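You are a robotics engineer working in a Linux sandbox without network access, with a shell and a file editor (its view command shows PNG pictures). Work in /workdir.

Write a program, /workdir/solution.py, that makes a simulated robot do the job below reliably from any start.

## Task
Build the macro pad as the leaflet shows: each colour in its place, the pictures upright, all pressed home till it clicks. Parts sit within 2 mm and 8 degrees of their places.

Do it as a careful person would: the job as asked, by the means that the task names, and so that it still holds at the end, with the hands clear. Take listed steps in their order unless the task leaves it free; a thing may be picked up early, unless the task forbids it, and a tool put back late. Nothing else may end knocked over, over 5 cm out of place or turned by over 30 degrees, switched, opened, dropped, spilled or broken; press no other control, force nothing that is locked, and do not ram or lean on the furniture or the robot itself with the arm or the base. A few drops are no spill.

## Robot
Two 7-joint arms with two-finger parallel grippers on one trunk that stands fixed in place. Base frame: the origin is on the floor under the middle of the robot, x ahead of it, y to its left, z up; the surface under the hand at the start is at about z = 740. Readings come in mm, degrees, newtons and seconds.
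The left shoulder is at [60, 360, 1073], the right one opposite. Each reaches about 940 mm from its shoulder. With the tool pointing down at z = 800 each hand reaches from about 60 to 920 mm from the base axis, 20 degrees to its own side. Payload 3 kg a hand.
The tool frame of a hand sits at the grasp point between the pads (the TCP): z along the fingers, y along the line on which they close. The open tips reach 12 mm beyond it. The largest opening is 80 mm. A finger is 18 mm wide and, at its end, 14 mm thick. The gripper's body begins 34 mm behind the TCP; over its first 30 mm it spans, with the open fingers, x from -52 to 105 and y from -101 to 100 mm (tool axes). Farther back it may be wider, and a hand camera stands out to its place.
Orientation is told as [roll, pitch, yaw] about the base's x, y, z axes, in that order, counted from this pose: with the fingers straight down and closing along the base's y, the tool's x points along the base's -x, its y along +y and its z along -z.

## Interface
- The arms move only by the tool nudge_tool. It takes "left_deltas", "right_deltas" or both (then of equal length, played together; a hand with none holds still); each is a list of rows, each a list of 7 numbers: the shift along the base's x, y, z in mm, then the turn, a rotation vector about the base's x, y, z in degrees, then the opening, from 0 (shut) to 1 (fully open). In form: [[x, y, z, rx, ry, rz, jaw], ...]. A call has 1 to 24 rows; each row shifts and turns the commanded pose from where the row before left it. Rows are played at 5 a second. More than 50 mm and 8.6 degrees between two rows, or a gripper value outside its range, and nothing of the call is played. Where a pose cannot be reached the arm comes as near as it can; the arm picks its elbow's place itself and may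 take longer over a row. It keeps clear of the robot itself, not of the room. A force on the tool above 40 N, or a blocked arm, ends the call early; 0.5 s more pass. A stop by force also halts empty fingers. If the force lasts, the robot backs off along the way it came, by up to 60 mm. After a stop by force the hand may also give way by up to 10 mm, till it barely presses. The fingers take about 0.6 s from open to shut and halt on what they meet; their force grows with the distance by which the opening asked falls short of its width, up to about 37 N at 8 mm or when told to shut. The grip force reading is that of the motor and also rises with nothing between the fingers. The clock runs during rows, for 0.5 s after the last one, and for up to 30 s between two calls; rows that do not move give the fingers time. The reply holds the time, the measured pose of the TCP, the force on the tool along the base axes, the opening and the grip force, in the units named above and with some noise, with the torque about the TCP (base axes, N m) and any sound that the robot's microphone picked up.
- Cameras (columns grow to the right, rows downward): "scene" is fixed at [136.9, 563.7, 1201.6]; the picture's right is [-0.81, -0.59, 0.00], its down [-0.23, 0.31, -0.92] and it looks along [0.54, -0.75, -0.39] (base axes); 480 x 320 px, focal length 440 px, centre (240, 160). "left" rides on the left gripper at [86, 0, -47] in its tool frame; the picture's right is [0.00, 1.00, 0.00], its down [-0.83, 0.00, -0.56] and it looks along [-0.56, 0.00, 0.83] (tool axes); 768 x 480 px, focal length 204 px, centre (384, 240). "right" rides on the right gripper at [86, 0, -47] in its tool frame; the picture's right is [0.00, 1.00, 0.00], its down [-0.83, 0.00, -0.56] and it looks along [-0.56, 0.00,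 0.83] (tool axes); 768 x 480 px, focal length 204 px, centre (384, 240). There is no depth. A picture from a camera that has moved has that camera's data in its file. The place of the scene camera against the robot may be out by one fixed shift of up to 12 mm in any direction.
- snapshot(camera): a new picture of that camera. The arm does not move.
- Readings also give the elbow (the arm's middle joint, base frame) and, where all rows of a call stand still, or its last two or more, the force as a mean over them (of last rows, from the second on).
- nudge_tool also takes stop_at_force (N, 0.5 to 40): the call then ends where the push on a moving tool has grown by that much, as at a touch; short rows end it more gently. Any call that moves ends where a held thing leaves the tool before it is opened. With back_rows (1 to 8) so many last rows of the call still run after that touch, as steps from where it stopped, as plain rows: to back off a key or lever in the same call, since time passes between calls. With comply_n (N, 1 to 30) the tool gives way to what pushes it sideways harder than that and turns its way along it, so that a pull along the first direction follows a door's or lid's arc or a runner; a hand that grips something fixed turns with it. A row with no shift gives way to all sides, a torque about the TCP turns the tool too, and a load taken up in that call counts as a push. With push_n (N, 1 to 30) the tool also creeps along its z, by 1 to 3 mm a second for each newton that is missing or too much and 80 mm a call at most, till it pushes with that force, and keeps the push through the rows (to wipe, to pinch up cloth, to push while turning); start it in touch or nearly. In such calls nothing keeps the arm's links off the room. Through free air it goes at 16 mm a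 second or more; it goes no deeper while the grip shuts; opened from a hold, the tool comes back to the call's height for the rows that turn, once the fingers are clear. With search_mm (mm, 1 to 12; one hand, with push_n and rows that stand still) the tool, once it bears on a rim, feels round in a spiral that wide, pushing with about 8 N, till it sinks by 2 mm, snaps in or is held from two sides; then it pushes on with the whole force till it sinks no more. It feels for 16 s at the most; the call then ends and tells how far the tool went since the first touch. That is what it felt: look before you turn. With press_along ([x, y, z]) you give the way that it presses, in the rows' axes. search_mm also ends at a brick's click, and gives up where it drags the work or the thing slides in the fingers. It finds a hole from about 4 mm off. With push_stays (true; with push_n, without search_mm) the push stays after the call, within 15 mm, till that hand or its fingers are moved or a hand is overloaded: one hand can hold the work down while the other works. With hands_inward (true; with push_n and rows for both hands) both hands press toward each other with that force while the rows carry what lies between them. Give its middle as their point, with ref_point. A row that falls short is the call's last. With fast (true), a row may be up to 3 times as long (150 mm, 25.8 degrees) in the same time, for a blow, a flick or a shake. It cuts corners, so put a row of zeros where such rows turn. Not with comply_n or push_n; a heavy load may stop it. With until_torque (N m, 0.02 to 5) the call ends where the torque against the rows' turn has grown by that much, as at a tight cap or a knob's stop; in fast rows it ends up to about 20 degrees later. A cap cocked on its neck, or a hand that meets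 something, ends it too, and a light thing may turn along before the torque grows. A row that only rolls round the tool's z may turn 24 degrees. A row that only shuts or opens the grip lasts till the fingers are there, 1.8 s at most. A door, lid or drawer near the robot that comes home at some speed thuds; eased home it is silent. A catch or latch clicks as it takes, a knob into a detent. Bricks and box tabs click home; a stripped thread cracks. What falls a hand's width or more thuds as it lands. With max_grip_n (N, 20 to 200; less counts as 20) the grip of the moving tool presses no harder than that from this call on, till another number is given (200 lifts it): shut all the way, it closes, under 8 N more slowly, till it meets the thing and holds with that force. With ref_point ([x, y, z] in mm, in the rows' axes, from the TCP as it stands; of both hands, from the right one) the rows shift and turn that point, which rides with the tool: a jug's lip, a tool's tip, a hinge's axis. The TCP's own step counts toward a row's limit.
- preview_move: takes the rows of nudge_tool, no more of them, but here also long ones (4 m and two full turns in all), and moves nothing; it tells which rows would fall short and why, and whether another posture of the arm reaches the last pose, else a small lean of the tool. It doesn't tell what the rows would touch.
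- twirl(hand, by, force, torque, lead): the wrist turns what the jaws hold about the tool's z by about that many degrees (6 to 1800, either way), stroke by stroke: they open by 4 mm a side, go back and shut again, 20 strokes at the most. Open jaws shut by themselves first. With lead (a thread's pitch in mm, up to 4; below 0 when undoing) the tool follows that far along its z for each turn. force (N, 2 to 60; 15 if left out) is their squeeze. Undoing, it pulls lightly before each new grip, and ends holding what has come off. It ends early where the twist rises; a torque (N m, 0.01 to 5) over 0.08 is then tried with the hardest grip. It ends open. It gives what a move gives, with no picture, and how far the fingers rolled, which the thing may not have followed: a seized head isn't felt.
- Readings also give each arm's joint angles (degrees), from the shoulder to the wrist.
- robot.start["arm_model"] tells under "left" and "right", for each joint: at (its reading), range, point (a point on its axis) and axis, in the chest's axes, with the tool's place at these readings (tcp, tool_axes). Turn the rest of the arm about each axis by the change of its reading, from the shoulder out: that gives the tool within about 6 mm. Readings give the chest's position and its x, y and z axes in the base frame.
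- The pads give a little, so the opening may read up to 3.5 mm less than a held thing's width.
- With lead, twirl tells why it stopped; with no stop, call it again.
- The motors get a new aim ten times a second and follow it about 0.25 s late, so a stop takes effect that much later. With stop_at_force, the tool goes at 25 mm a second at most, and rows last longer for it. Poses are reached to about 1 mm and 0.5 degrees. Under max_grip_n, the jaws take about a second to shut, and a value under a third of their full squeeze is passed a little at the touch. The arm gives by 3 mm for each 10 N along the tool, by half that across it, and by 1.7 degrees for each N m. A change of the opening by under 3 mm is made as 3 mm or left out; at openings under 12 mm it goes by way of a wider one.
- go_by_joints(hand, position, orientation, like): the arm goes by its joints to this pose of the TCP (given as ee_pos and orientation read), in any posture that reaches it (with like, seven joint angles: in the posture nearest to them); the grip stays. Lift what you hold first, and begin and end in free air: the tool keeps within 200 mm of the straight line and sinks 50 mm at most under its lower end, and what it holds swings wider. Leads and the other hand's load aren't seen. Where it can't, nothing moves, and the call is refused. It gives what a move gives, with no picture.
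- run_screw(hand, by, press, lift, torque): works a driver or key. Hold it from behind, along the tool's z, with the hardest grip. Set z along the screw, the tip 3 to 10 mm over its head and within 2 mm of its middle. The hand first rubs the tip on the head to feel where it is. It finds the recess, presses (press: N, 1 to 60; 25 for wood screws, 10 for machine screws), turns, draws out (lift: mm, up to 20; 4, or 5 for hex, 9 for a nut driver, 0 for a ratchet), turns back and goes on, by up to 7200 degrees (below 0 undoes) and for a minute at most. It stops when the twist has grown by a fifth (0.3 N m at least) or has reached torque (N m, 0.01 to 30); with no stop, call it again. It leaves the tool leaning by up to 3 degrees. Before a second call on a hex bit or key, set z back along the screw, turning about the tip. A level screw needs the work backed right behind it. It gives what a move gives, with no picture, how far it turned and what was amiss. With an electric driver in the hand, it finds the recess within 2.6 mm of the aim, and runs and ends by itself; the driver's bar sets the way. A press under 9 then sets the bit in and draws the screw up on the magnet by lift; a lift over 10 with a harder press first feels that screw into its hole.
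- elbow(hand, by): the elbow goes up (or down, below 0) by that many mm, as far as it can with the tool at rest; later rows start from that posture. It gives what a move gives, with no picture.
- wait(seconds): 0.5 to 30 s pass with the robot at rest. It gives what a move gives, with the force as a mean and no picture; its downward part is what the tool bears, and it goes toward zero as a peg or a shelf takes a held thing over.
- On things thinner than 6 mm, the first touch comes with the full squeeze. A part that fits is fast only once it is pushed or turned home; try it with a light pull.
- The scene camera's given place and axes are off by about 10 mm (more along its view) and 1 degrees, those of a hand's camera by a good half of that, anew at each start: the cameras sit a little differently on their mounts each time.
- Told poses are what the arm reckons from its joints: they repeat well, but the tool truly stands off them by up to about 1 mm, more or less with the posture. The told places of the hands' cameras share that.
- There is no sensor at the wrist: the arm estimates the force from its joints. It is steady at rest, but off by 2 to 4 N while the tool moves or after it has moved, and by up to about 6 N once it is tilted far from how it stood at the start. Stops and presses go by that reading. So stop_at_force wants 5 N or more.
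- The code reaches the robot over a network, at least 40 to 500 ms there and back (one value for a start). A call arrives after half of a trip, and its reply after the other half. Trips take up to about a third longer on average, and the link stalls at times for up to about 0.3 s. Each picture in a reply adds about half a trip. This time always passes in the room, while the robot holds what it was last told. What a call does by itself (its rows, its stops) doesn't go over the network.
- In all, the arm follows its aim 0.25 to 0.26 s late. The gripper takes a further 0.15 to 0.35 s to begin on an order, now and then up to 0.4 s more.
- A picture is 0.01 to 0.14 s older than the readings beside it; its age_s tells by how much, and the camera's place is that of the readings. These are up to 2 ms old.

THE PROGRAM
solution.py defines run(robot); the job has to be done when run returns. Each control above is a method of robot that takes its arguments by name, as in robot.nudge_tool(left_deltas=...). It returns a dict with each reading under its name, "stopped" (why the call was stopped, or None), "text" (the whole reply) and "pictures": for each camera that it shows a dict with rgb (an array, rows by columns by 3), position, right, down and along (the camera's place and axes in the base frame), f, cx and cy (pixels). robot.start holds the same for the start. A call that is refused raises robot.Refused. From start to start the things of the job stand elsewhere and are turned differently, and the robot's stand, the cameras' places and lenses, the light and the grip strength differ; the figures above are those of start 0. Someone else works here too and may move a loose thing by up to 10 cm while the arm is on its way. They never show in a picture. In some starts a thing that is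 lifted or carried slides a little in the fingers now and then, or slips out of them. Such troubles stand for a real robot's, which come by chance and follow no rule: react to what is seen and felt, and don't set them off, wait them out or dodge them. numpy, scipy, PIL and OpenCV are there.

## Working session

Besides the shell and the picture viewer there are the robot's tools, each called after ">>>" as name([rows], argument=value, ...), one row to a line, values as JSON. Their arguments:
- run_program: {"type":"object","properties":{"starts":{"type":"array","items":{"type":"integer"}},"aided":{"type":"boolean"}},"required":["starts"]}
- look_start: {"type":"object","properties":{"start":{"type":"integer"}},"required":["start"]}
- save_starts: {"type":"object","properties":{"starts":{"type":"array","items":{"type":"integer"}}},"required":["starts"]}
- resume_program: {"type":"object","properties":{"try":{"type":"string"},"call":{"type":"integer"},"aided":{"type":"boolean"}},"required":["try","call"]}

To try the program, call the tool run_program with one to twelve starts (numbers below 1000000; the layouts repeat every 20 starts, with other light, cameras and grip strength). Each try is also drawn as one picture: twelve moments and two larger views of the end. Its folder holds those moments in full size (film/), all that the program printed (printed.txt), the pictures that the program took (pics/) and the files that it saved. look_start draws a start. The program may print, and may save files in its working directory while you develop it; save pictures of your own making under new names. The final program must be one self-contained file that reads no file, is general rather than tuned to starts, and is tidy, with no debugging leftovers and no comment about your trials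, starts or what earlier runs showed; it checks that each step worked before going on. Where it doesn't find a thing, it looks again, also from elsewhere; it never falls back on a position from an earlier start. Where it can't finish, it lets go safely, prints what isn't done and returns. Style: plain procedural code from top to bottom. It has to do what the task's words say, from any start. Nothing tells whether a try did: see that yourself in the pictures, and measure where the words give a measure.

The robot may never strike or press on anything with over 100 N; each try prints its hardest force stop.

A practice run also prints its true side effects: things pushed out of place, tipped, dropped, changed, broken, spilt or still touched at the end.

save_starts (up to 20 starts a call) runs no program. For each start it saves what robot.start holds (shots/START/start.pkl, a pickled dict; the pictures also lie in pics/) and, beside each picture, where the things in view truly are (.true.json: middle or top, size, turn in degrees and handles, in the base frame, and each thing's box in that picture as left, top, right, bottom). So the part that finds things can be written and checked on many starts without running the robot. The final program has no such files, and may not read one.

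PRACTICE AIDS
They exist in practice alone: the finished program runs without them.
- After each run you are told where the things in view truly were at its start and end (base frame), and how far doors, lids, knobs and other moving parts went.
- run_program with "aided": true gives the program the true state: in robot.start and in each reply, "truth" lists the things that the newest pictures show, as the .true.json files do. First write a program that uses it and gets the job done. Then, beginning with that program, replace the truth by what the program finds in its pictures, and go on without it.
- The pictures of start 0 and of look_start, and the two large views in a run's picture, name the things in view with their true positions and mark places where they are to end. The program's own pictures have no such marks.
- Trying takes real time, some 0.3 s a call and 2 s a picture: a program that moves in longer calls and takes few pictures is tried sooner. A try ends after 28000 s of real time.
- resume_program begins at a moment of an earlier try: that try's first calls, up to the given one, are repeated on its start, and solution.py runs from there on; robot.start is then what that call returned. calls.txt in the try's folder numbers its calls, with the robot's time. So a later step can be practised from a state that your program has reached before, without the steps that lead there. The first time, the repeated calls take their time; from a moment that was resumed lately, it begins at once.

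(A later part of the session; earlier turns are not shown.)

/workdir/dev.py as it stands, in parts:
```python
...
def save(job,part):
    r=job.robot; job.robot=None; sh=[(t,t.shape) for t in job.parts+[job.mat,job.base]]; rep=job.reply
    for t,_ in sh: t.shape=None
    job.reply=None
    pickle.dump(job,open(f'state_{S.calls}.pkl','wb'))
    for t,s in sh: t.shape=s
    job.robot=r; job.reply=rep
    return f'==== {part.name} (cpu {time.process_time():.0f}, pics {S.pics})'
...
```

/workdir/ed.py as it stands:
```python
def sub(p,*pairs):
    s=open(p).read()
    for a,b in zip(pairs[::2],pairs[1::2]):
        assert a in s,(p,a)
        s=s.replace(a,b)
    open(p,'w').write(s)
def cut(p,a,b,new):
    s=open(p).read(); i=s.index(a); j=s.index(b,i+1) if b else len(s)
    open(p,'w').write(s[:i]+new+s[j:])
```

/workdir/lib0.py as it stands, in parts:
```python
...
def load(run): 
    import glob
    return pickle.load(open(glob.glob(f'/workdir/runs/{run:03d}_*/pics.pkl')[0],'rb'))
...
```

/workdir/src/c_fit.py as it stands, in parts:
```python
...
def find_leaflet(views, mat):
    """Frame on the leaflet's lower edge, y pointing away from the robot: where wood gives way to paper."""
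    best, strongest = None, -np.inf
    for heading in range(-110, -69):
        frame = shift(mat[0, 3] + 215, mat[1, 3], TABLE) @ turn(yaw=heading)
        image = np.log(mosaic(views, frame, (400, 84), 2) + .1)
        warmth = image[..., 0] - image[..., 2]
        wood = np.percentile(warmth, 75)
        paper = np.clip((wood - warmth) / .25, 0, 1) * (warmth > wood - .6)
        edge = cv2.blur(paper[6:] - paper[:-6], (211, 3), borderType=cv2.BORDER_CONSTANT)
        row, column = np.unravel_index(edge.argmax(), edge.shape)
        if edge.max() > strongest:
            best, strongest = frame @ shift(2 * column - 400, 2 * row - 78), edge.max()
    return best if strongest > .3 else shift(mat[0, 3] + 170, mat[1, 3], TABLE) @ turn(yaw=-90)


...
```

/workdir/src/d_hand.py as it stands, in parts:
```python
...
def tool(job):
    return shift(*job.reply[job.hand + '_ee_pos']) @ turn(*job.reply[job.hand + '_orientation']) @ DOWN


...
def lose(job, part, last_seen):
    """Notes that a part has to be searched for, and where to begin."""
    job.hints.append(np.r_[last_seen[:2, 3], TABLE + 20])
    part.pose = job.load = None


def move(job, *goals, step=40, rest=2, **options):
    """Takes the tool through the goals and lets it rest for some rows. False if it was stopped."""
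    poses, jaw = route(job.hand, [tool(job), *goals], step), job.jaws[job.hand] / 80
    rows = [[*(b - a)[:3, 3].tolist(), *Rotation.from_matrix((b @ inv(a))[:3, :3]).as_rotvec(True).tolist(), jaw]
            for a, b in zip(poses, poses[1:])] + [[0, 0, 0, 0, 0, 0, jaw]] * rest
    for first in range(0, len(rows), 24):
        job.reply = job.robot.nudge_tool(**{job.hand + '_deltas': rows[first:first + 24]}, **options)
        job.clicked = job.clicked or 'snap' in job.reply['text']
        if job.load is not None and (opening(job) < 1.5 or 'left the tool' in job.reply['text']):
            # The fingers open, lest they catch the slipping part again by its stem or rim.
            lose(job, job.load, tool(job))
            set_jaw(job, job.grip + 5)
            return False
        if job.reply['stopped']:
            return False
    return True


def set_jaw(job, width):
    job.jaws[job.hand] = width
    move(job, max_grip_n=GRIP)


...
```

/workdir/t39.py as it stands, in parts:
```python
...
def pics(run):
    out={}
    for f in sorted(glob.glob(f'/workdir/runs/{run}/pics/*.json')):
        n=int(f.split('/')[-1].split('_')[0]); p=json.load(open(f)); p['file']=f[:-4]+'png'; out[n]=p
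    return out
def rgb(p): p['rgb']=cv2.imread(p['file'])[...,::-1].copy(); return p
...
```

>>> run_program(starts=[300,321,342,363,384,305])

```text
start 300: the program ran to its end; ended at 1625 s after 935 calls; force stops 0; side effects: none; picture: runs/052_start300/film.png
truly, at the start (base frame, mm): circuit board middle [603.0, 165.0, 775.0], turned -90.0 degrees; switch plate middle [701.0, 165.0, 761.0], turned -90.0 degrees; volume knob middle [742.0, -139.0, 756.0], turned -19.0 degrees; red switch middle [563.0, -165.0, 757.0], turned 165.0 degrees; orange play keycap middle [584.0, -202.0, 753.0], turned 4.0 degrees; yellow switch middle [800.0, -29.0, 749.0], turned -85.0 degrees; teal camera keycap middle [642.0, 72.0, 753.0], turned 77.0 degrees; blue switch middle [673.0, -130.0, 757.0], turned -170.0 degrees; white bell keycap middle [797.0, -269.0, 745.0], turned 103.0 degrees; green switch middle [651.0, -168.0, 756.0], turned -110.0 degrees; red microphone keycap middle [617.0, -292.0, 753.0], turned 161.0 degrees; white switch middle [527.0, -301.0, 748.0], turned -85.0 degrees; pink heart keycap middle [538.0, 4.0, 751.0], turned -56.0 degrees; purple switch middle [782.0, -142.0, 749.0], turned -37.0 degrees; black flash keycap middle [565.0, -127.0, 753.0], turned -10.0 degrees; macro pad base middle [630.0, -30.0, 760.0], turned -90.0 degrees
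truly, at the end (base frame, mm): circuit board middle [629.0, -30.0, 777.0], turned -90.0 degrees; switch plate middle [629.0, -30.0, 768.0], turned -90.0 degrees; volume knob middle [629.0, -76.0, 785.0], turned -19.0 degrees; red switch middle [644.0, 16.0, 772.0], turned -180.0 degrees; orange play keycap middle [644.0, 16.0, 782.0], turned -90.0 degrees; yellow switch middle [644.0, -14.0, 772.0], turned 0.0 degrees; teal camera keycap middle [644.0, -14.0, 782.0], turned -89.0 degrees; blue switch middle [644.0, -44.0, 772.0], turned 180.0 degrees; white bell keycap middle [644.0, -44.0, 782.0], turned -90.0 degrees; green switch middle [614.0, 16.0, 772.0], turned 179.0 degrees; red microphone keycap middle [614.0, 16.0, 782.0], turned -91.0 degrees; white switch middle [614.0, -14.0, 772.0], turned -179.0 degrees; pink heart keycap middle [614.0, -14.0, 782.0], turned -90.0 degrees; purple switch middle [614.0, -44.0, 772.0], turned 0.0 degrees; black flash keycap middle [614.0, -44.0, 782.0], turned -90.0 degrees; teal t-shirt middle [680.0, 720.0, 742.0], its own corners (two of the hem, then the upper outer ends) [[312.0, 969.0, 742.0], [313.0, 471.0, 742.0], [862.0, 358.0, 741.0], [861.0, 1083.0, 741.0]], the middle of its top edge [993.0, 720.0, 742.0], 100% lying open
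The macro pad is built, with every part pressed home.

start 321: the program ran to its end; ended at 1957 s after 1062 calls; force stops 0; side effects: none; picture: runs/052_start321/film.png
truly, at the start (base frame, mm): circuit board middle [653.0, 215.0, 775.0], turned -90.0 degrees; switch plate middle [751.0, 215.0, 761.0], turned -90.0 degrees; volume knob middle [827.0, -80.0, 748.0], turned 77.0 degrees; red switch middle [686.0, -114.0, 757.0], turned 61.0 degrees; orange play keycap middle [610.0, -65.0, 753.0], turned -117.0 degrees; yellow switch middle [758.0, -32.0, 757.0], turned 68.0 degrees; teal camera keycap middle [610.0, -106.0, 753.0], turned 148.0 degrees; blue switch middle [580.0, -21.0, 749.0], turned -92.0 degrees; white bell keycap middle [577.0, -149.0, 745.0], turned 62.0 degrees; green switch middle [686.0, -77.0, 757.0], turned 94.0 degrees; red microphone keycap middle [822.0, -226.0, 751.0], turned 58.0 degrees; white switch middle [775.0, -233.0, 757.0], turned -16.0 degrees; pink heart keycap middle [575.0, -232.0, 745.0], turned -104.0 degrees; purple switch middle [752.0, -190.0, 756.0], turned -61.0 degrees; black flash keycap middle [718.0, -239.0, 753.0], turned 25.0 degrees; macro pad base middle [680.0, 20.0, 760.0], turned -90.0 degrees
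truly, at the end (base frame, mm): circuit board middle [680.0, 20.0, 777.0], turned -90.0 degrees; switch plate middle [680.0, 20.0, 768.0], turned -90.0 degrees; volume knob middle [680.0, -26.0, 785.0], turned -174.0 degrees; red switch middle [695.0, 66.0, 772.0], turned 90.0 degrees; orange play keycap middle [695.0, 66.0, 782.0], turned -89.0 degrees; yellow switch middle [695.0, 36.0, 772.0], turned 90.0 degrees; teal camera keycap middle [695.0, 36.0, 782.0], turned -90.0 degrees; blue switch middle [695.0, 6.0, 772.0], turned -90.0 degrees; white bell keycap middle [695.0, 6.0, 782.0], turned -90.0 degrees; green switch middle [665.0, 66.0, 772.0], turned -90.0 degrees; red microphone keycap middle [665.0, 66.0, 782.0], turned -91.0 degrees; white switch middle [665.0, 36.0, 772.0], turned -90.0 degrees; pink heart keycap middle [665.0, 36.0, 782.0], turned -89.0 degrees; purple switch middle [665.0, 6.0, 772.0], turned 90.0 degrees; black flash keycap middle [665.0, 6.0, 782.0], turned -90.0 degrees; teal t-shirt middle [730.0, 770.0, 742.0], its own corners (two of the hem, then the upper outer ends) [[362.0, 1019.0, 742.0], [363.0, 521.0, 742.0], [912.0, 408.0, 741.0], [911.0, 1133.0, 741.0]], the middle of its top edge [1043.0, 771.0, 742.0], 100% lying open
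The macro pad is built, with every part pressed home.

start 342: the program ran to its end; ended at 1915 s after 945 calls; force stops 0; side effects: none; picture: runs/052_start342/film.png
truly, at the start (base frame, mm): circuit board middle [653.0, 115.0, 775.0], turned -90.0 degrees; switch plate middle [751.0, 115.0, 761.0], turned -90.0 degrees; volume knob middle [831.0, 133.0, 751.0], turned 94.0 degrees; red switch middle [681.0, -204.0, 757.0], turned -34.0 degrees; orange play keycap middle [601.0, -169.0, 753.0], turned 111.0 degrees; yellow switch middle [834.0, -36.0, 749.0], turned 46.0 degrees; teal camera keycap middle [598.0, 101.0, 753.0], turned -26.0 degrees; blue switch middle [645.0, -188.0, 757.0], turned 13.0 degrees; white bell keycap middle [643.0, -316.0, 753.0], turned -76.0 degrees; green switch middle [688.0, -326.0, 757.0], turned 129.0 degrees; red microphone keycap middle [764.0, -343.0, 753.0], turned -49.0 degrees; white switch middle [602.0, -83.0, 757.0], turned -36.0 degrees; pink heart keycap middle [612.0, -48.0, 753.0], turned -1.0 degrees; purple switch middle [847.0, -217.0, 749.0], turned 13.0 degrees; black flash keycap middle [601.0, -310.0, 753.0], turned 26.0 degrees; macro pad base middle [680.0, -80.0, 760.0], turned -90.0 degrees
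truly, at the end (base frame, mm): circuit board middle [680.0, -80.0, 777.0], turned -90.0 degrees; switch plate middle [679.0, -80.0, 768.0], turned -90.0 degrees; volume knob middle [680.0, -126.0, 785.0], turned 72.0 degrees; orange play keycap middle [694.0, -34.0, 782.0], turned -90.0 degrees; teal camera keycap middle [694.0, -64.0, 782.0], turned -90.0 degrees; white bell keycap middle [694.0, -94.0, 782.0], turned -91.0 degrees; green switch middle [664.0, -34.0, 772.0], turned 90.0 degrees; red microphone keycap middle [664.0, -34.0, 782.0], turned -90.0 degrees; pink heart keycap middle [664.0, -64.0, 782.0], turned -89.0 degrees; purple switch middle [664.0, -94.0, 772.0], turned 180.0 degrees; black flash keycap middle [664.0, -94.0, 782.0], turned -90.0 degrees; teal t-shirt middle [730.0, 670.0, 742.0], its own corners (two of the hem, then the upper outer ends) [[363.0, 919.0, 742.0], [363.0, 421.0, 742.0], [912.0, 308.0, 741.0], [911.0, 1033.0, 741.0]], the middle of its top edge [1043.0, 671.0, 742.0], 100% lying open
The macro pad is built, with every part pressed home.

start 363: the program ran to its end; ended at 1964 s after 951 calls; force stops 0; side effects: none; picture: runs/052_start363/film.png
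truly, at the start (base frame, mm): circuit board middle [653.0, 215.0, 775.0], turned -90.0 degrees; switch plate middle [751.0, 215.0, 761.0], turned -90.0 degrees; volume knob middle [826.0, -98.0, 748.0], turned -111.0 degrees; red switch middle [723.0, -234.0, 756.0], turned -63.0 degrees; orange play keycap middle [576.0, 45.0, 745.0], turned -29.0 degrees; yellow switch middle [774.0, -61.0, 757.0], turned 113.0 degrees; teal camera keycap middle [619.0, 26.0, 753.0], turned -128.0 degrees; blue switch middle [646.0, 119.0, 757.0], turned -9.0 degrees; white bell keycap middle [598.0, -213.0, 753.0], turned 23.0 degrees; green switch middle [679.0, -180.0, 757.0], turned 158.0 degrees; red microphone keycap middle [809.0, -237.0, 753.0], turned 18.0 degrees; white switch middle [579.0, -64.0, 749.0], turned -17.0 degrees; pink heart keycap middle [626.0, -88.0, 753.0], turned 104.0 degrees; purple switch middle [742.0, 122.0, 757.0], turned 40.0 degrees; black flash keycap middle [607.0, -159.0, 753.0], turned 88.0 degrees; macro pad base middle [680.0, 20.0, 760.0], turned -90.0 degrees
truly, at the end (base frame, mm): circuit board middle [679.0, 19.0, 777.0], turned -90.0 degrees; switch plate middle [679.0, 20.0, 768.0], turned -90.0 degrees; volume knob middle [679.0, -27.0, 785.0], turned 170.0 degrees; red switch middle [694.0, 66.0, 772.0], turned -90.0 degrees; orange play keycap middle [694.0, 66.0, 782.0], turned -90.0 degrees; yellow switch middle [694.0, 36.0, 772.0], turned 91.0 degrees; teal camera keycap middle [694.0, 36.0, 782.0], turned -90.0 degrees; blue switch middle [694.0, 6.0, 772.0], turned 0.0 degrees; white bell keycap middle [694.0, 6.0, 782.0], turned -90.0 degrees; green switch middle [664.0, 66.0, 772.0], turned -180.0 degrees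; red microphone keycap middle [664.0, 66.0, 782.0], turned -90.0 degrees; white switch middle [664.0, 36.0, 772.0], turned 90.0 degrees; pink heart keycap middle [664.0, 36.0, 782.0], turned -91.0 degrees; purple switch middle [664.0, 6.0, 772.0], turned 0.0 degrees; black flash keycap middle [664.0, 6.0, 782.0], turned -89.0 degrees; teal t-shirt middle [730.0, 770.0, 742.0], its own corners (two of the hem, then the upper outer ends) [[362.0, 1019.0, 742.0], [363.0, 521.0, 742.0], [912.0, 408.0, 741.0], [911.0, 1133.0, 741.0]], the middle of its top edge [1043.0, 771.0, 742.0], 100% lying open
The macro pad is built, with every part pressed home.

start 384: the program ran to its end; ended at 1827 s after 1109 calls; force stops 0; side effects: none; picture: runs/052_start384/film.png
truly, at the start (base frame, mm): circuit board middle [553.0, 215.0, 775.0], turned -90.0 degrees; switch plate middle [651.0, 215.0, 761.0], turned -90.0 degrees; volume knob middle [706.0, 80.0, 756.0], turned 35.0 degrees; red switch middle [569.0, -240.0, 757.0], turned 169.0 degrees; orange play keycap middle [476.0, -112.0, 745.0], turned 136.0 degrees; yellow switch middle [739.0, -19.0, 748.0], turned 3.0 degrees; teal camera keycap middle [477.0, -203.0, 745.0], turned 88.0 degrees; blue switch middle [480.0, 181.0, 749.0], turned -157.0 degrees; white bell keycap middle [573.0, -121.0, 753.0], turned 56.0 degrees; green switch middle [710.0, -207.0, 757.0], turned 116.0 degrees; red microphone keycap middle [498.0, -20.0, 753.0], turned 166.0 degrees; white switch middle [512.0, -209.0, 757.0], turned -164.0 degrees; pink heart keycap middle [509.0, 52.0, 753.0], turned -100.0 degrees; purple switch middle [675.0, -15.0, 757.0], turned 75.0 degrees; black flash keycap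 middle [651.0, -220.0, 753.0], turned 169.0 degrees; macro pad base middle [580.0, 20.0, 760.0], turned -90.0 degrees
truly, at the end (base frame, mm): circuit board middle [580.0, 20.0, 777.0], turned -90.0 degrees; switch plate middle [580.0, 20.0, 768.0], turned -90.0 degrees; volume knob middle [580.0, -26.0, 785.0], turned 61.0 degrees; red switch middle [595.0, 66.0, 772.0], turned -179.0 degrees; orange play keycap middle [595.0, 66.0, 782.0], turned -89.0 degrees; teal camera keycap middle [595.0, 36.0, 782.0], turned -90.0 degrees; white bell keycap middle [595.0, 6.0, 782.0], turned -89.0 degrees; green switch middle [565.0, 66.0, 772.0], turned 89.0 degrees; red microphone keycap middle [565.0, 66.0, 782.0], turned -90.0 degrees; white switch middle [565.0, 36.0, 772.0], turned -179.0 degrees; pink heart keycap middle [565.0, 36.0, 782.0], turned -89.0 degrees; purple switch middle [565.0, 6.0, 772.0], turned 0.0 degrees; black flash keycap middle [565.0, 6.0, 782.0], turned -90.0 degrees; teal t-shirt middle [630.0, 770.0, 742.0], its own corners (two of the hem, then the upper outer ends) [[262.0, 1019.0, 742.0], [263.0, 521.0, 742.0], [812.0, 408.0, 741.0], [811.0, 1133.0, 741.0]], the middle of its top edge [943.0, 770.0, 742.0], 100% lying open; blue lead middle [770.0, -761.0, 743.0]; blue plug middle [874.0, -735.0, 747.0], turned -90.0 degrees
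The macro pad is built, with every part pressed home.

start 305: the program ran to its end; ended at 1430 s after 789 calls; force stops 0; side effects: none; picture: runs/052_start305/film.png
truly, at the start (base frame, mm): circuit board middle [553.0, 215.0, 775.0], turned -90.0 degrees; switch plate middle [651.0, 215.0, 761.0], turned -90.0 degrees; volume knob middle [705.0, -16.0, 756.0], turned 124.0 degrees; red switch middle [479.0, -101.0, 749.0], turned 4.0 degrees; orange play keycap middle [512.0, 85.0, 753.0], turned 12.0 degrees; yellow switch middle [679.0, 108.0, 757.0], turned 135.0 degrees; teal camera keycap middle [478.0, 166.0, 745.0], turned 74.0 degrees; blue switch middle [513.0, 33.0, 757.0], turned -10.0 degrees; white bell keycap middle [552.0, -232.0, 753.0], turned 0.0 degrees; green switch middle [511.0, -62.0, 757.0], turned 92.0 degrees; red microphone keycap middle [550.0, -111.0, 753.0], turned 64.0 degrees; white switch middle [707.0, -227.0, 757.0], turned -155.0 degrees; pink heart keycap middle [744.0, -233.0, 745.0], turned 84.0 degrees; purple switch middle [755.0, -123.0, 748.0], turned 118.0 degrees; black flash keycap middle [589.0, -212.0, 753.0], turned 102.0 degrees; macro pad base middle [580.0, 20.0, 760.0], turned -90.0 degrees
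truly, at the end (base frame, mm): circuit board middle [580.0, 20.0, 777.0], turned -90.0 degrees; switch plate middle [580.0, 20.0, 768.0], turned -90.0 degrees; volume knob middle [580.0, -26.0, 785.0], turned 152.0 degrees; red switch middle [594.0, 66.0, 772.0], turned 90.0 degrees; orange play keycap middle [594.0, 66.0, 782.0], turned -89.0 degrees; yellow switch middle [594.0, 36.0, 772.0], turned 90.0 degrees; teal camera keycap middle [594.0, 36.0, 782.0], turned -89.0 degrees; blue switch middle [595.0, 6.0, 772.0], turned 0.0 degrees; white bell keycap middle [595.0, 6.0, 782.0], turned -90.0 degrees; green switch middle [564.0, 66.0, 772.0], turned 90.0 degrees; red microphone keycap middle [564.0, 66.0, 782.0], turned -89.0 degrees; pink heart keycap middle [564.0, 36.0, 782.0], turned -90.0 degrees; purple switch middle [565.0, 6.0, 772.0], turned -90.0 degrees; black flash keycap middle [565.0, 6.0, 782.0], turned -90.0 degrees; teal t-shirt middle [630.0, 770.0, 742.0], its own corners (two of the hem, then the upper outer ends) [[262.0, 1019.0, 742.0], [263.0, 521.0, 742.0], [812.0, 408.0, 741.0], [811.0, 1133.0, 741.0]], the middle of its top edge [943.0, 770.0, 742.0], 100% lying open; blue lead middle [770.0, -761.0, 743.0]
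The macro pad is built, with every part pressed home.
```

View /workdir/runs/052_start342/film.png

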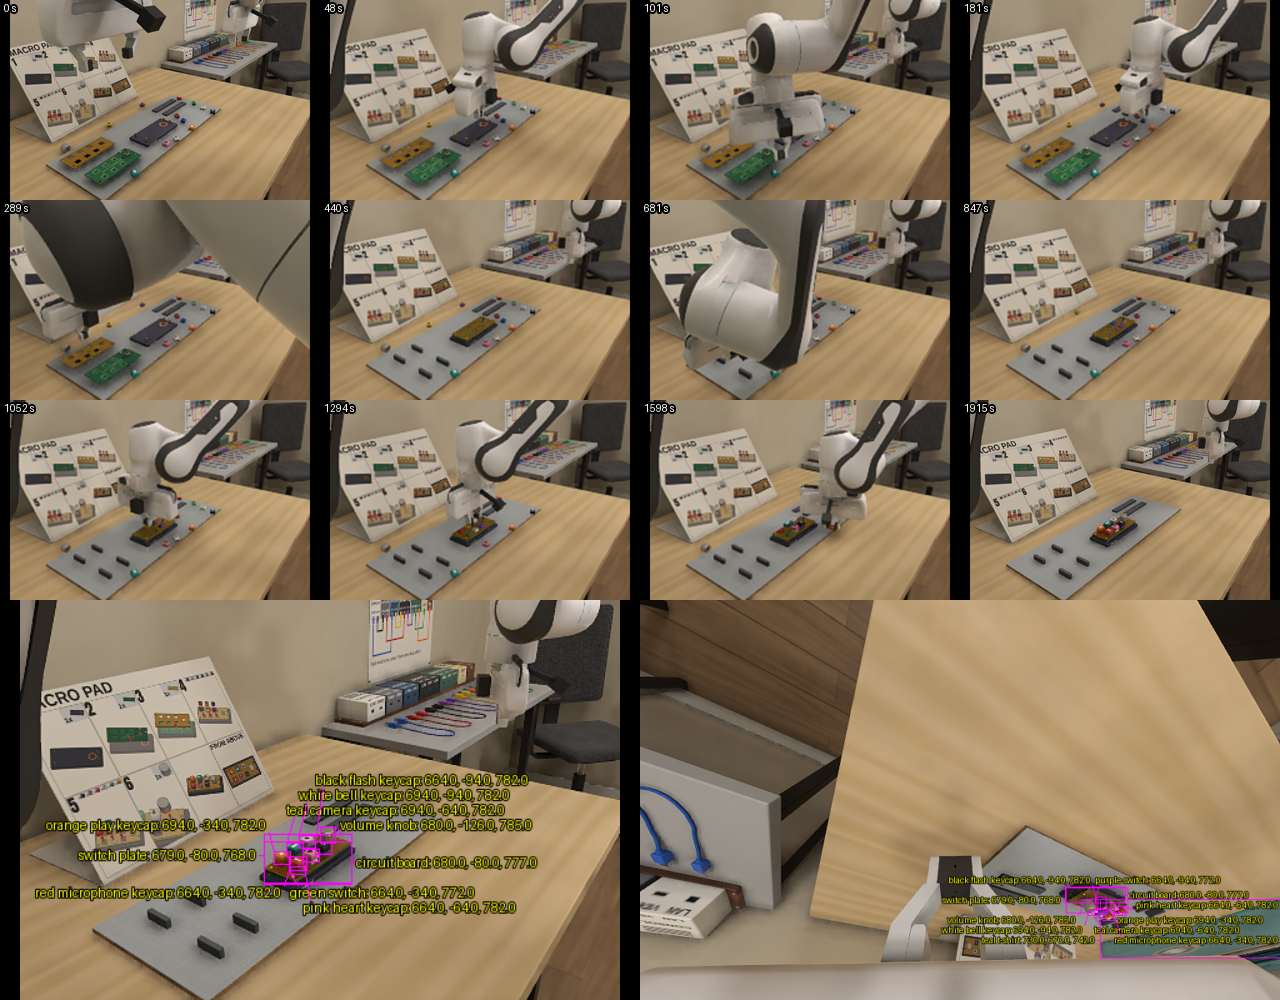

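```bash
cd /workdir; ls runs/052_start342 runs/052_start342/film; head -30 runs/052_start342/calls.txt | cut -c1-250; for d in runs/052_*; do echo $d $(grep -c -i 'left the tool' $d/calls.txt) $(grep -c -i 'thud' $d/calls.txt) $(grep -c -i 'snap ' $d/calls.txt); done
```

```text
runs/052_start342:
calls.txt
film
film.png
pics
printed.txt
solution.py

runs/052_start342/film:
00_0s.png
01_48s.png
02_101s.png
03_181s.png
04_289s.png
05_440s.png
06_681s.png
07_847s.png
08_1052s.png
09_1294s.png
10_1598s.png
11_1915s.png
1 7.2 s nudge_tool
2 11.9 s nudge_tool
3 15.1 s nudge_tool
4 15.5 s snapshot
5 20.1 s nudge_tool
6 20.5 s snapshot
7 22.7 s nudge_tool
8 23.1 s snapshot
9 25.3 s nudge_tool
10 25.7 s snapshot
11 30.2 s nudge_tool
12 30.5 s snapshot
13 32.8 s nudge_tool
14 33.1 s snapshot
15 35.6 s nudge_tool
16 35.9 s snapshot
17 38.4 s nudge_tool
18 38.8 s snapshot
19 42.6 s nudge_tool
20 43.0 s snapshot
21 45.4 s nudge_tool
22 45.8 s snapshot
23 48.2 s nudge_tool
24 48.6 s snapshot
25 57.7 s nudge_tool
26 62.5 s nudge_tool
27 62.9 s snapshot
28 65.2 s nudge_tool
29 65.5 s snapshot
30 67.7 s nudge_tool
runs/052_start300 0 0 0
runs/052_start305 0 0 0
runs/052_start321 0 0 0
runs/052_start342 0 0 0
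runs/052_start363 0 0 0
runs/052_start384 0 0 0
```

```bash
cd /workdir && python3 - <<'E'
from ed import *
sub('src/d_hand.py','''            # The fingers open, lest they catch the slipping part again by its stem or rim.
            lose(job, job.load, tool(job))
            set_jaw(job, job.grip + 5)
''','''            print(f'The {job.load.name} slipped out of the fingers and has to be found again.')
            lose(job, job.load, tool(job))
            set_jaw(job, job.grip + 5)  # Shutting fingers could catch it again by its stem or rim.
''')
sub('src/c_fit.py','''    """Frame on the leaflet's lower edge, y pointing away from the robot: where wood gives way to paper."""
''','''    """Frame on the leaflet's lower edge, y pointing away from the robot: where wood gives way to paper.
    The hands keep out of the room behind it; if no such edge shows, out of the room behind the mat."""
''')
E
sh build.sh; cat t39.py | head -30; ls runs/052_start321/pics | head -5; ls runs/052_start321/pics | wc -l
python3 - <<'E'
from PIL import Image
import glob
ims=[]
for s in (300,321,342,363,384,305):
    im=Image.open(sorted(glob.glob(f'/workdir/runs/052_start{s}/film/*'))[-1]); print(im.size)
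    ims.append(im)
w,h=ims[0].size
o=Image.new('RGB',(3*w,2*h))
for i,im in enumerate(ims): o.paste(im,(i%3*w,i//3*h))
o.save('/tmp/ends.png')
E
```

```text
import sys,glob,json,cv2,numpy as np
from lib0 import *
def pics(run):
    out={}
    for f in sorted(glob.glob(f'/workdir/runs/{run}/pics/*.json')):
        n=int(f.split('/')[-1].split('_')[0]); p=json.load(open(f)); p['file']=f[:-4]+'png'; out[n]=p
    return out
def rgb(p): p['rgb']=cv2.imread(p['file'])[...,::-1].copy(); return p
if __name__=='__main__':
    P=pics(sys.argv[1]); t={int(l.split()[0]):l.split()[1] for l in open(f'/workdir/runs/{sys.argv[1]}/calls.txt') if l[0].isdigit()}
    print(' '.join(f"{n}/{t.get(n)}{p['file'].split('_')[-1][0]}{np.int32(p['position']).tolist()}".replace(' ','') for n,p in P.items() if int(sys.argv[2])<=n<=int(sys.argv[3])))
000_left.json
000_left.png
000_right.json
000_right.png
000_scene.json
544
(640, 400)
(640, 400)
(640, 400)
(640, 400)
(640, 400)
(640, 400)
```

View /tmp/ends.png

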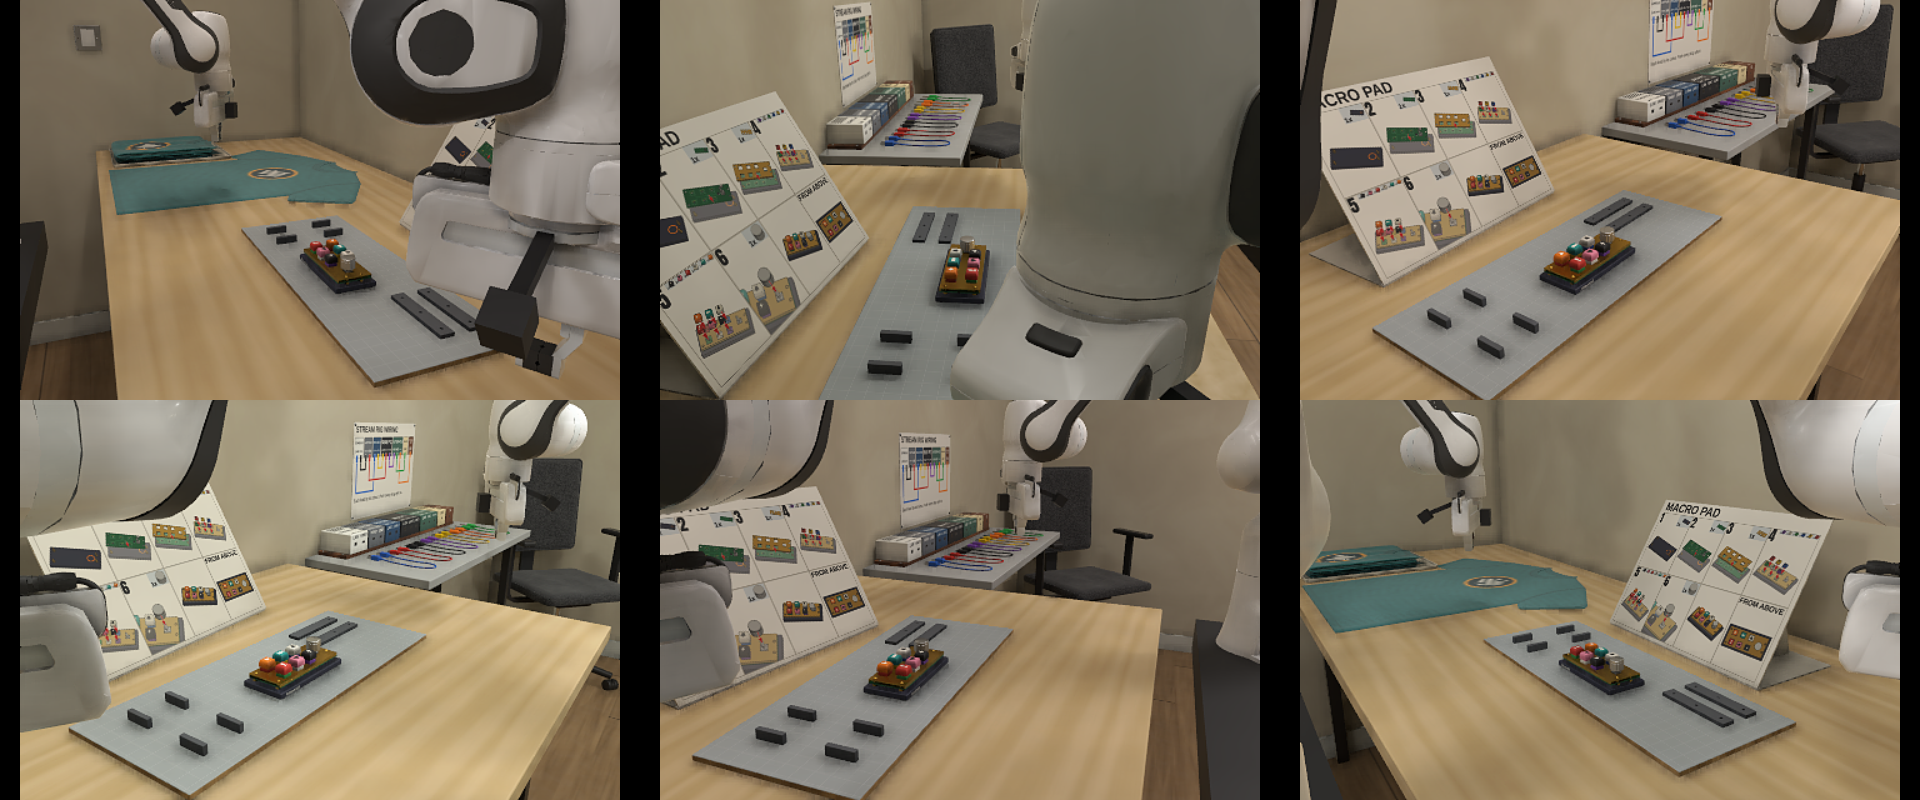

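```bash
cd /workdir && cat > /tmp/leaf.py <<'E'
import sys; sys.path.insert(0,'/workdir')
from t39 import *
base={300:(630,-30),321:(680,20),342:(680,-80),363:(680,20),384:(580,20),305:(580,20)}
tiles=[]
for s,(bx,by) in base.items():
    P=pics(f'052_start{s}')
    o=np.array([bx+200,by,740.]); ex=np.array([0,-1.,0]); ey=np.array([.5,0,.866])
    u,v=np.meshgrid(np.arange(-260,260,.55),np.arange(230,-20,-.55))
    pts=o+u[...,None]*ex+v[...,None]*ey
    best=None
    for n,p in P.items():
        if 'scene' in p['file']: continue
        R=np.c_[p['right'],p['down'],p['along']]
        q=(pts[::40,::40]-p['position'])@R
        uv=q[...,:2]/np.maximum(q[...,2:],1)*p['f']+(p['cx'],p['cy'])
        ok=((uv[...,0]>0)&(uv[...,0]<768)&(uv[...,1]>0)&(uv[...,1]<330)&(q[...,2]>30))
        sc=(ok/np.maximum(q[...,2],60))[3:,12:].sum()
        if best is None or sc>best[0]: best=sc,n
    p=rgb(P[best[1]]); R=np.c_[p['right'],p['down'],p['along']]
    q=(pts-p['position'])@R; uv=np.float32(q[...,:2]/np.maximum(q[...,2:],1)*p['f']+(p['cx'],p['cy']))
    tiles.append(cv2.remap(p['rgb'],uv,None,cv2.INTER_CUBIC))
o=np.vstack([np.hstack(tiles[i:i+2]) for i in (0,2,4)])
cv2.imwrite('/tmp/leaf.png',o[...,::-1])
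E
python3 /tmp/leaf.py
```

```text
(no output)
```

View /tmp/leaf.png

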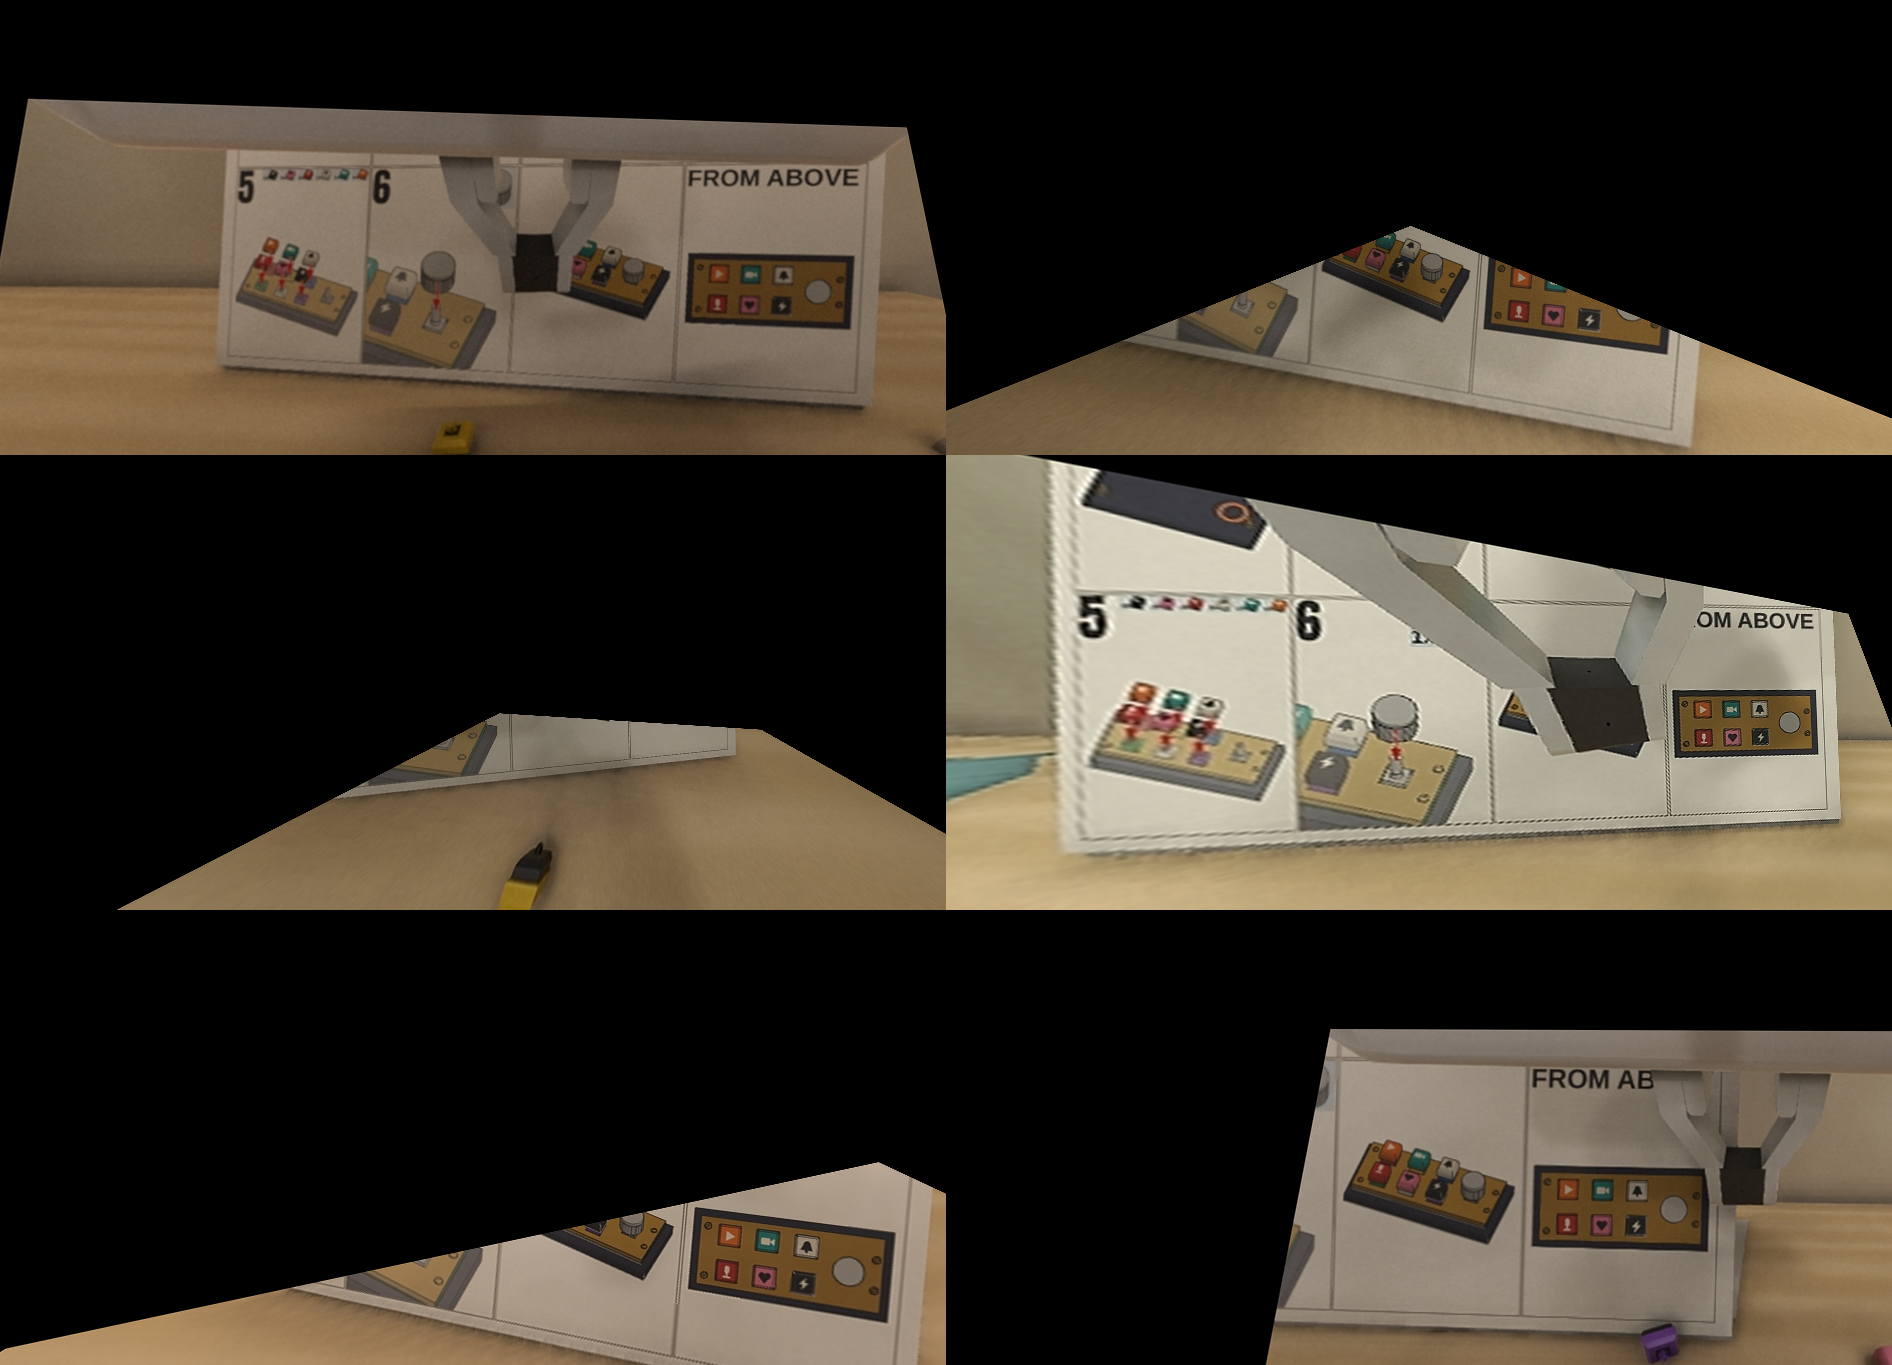

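```bash
cd /workdir && cp sol.py solution.py && cp sol.py sol_v5.py && awk 'length>120' solution.py | wc -l && python3 -c "import solution"
```

```text
0
```

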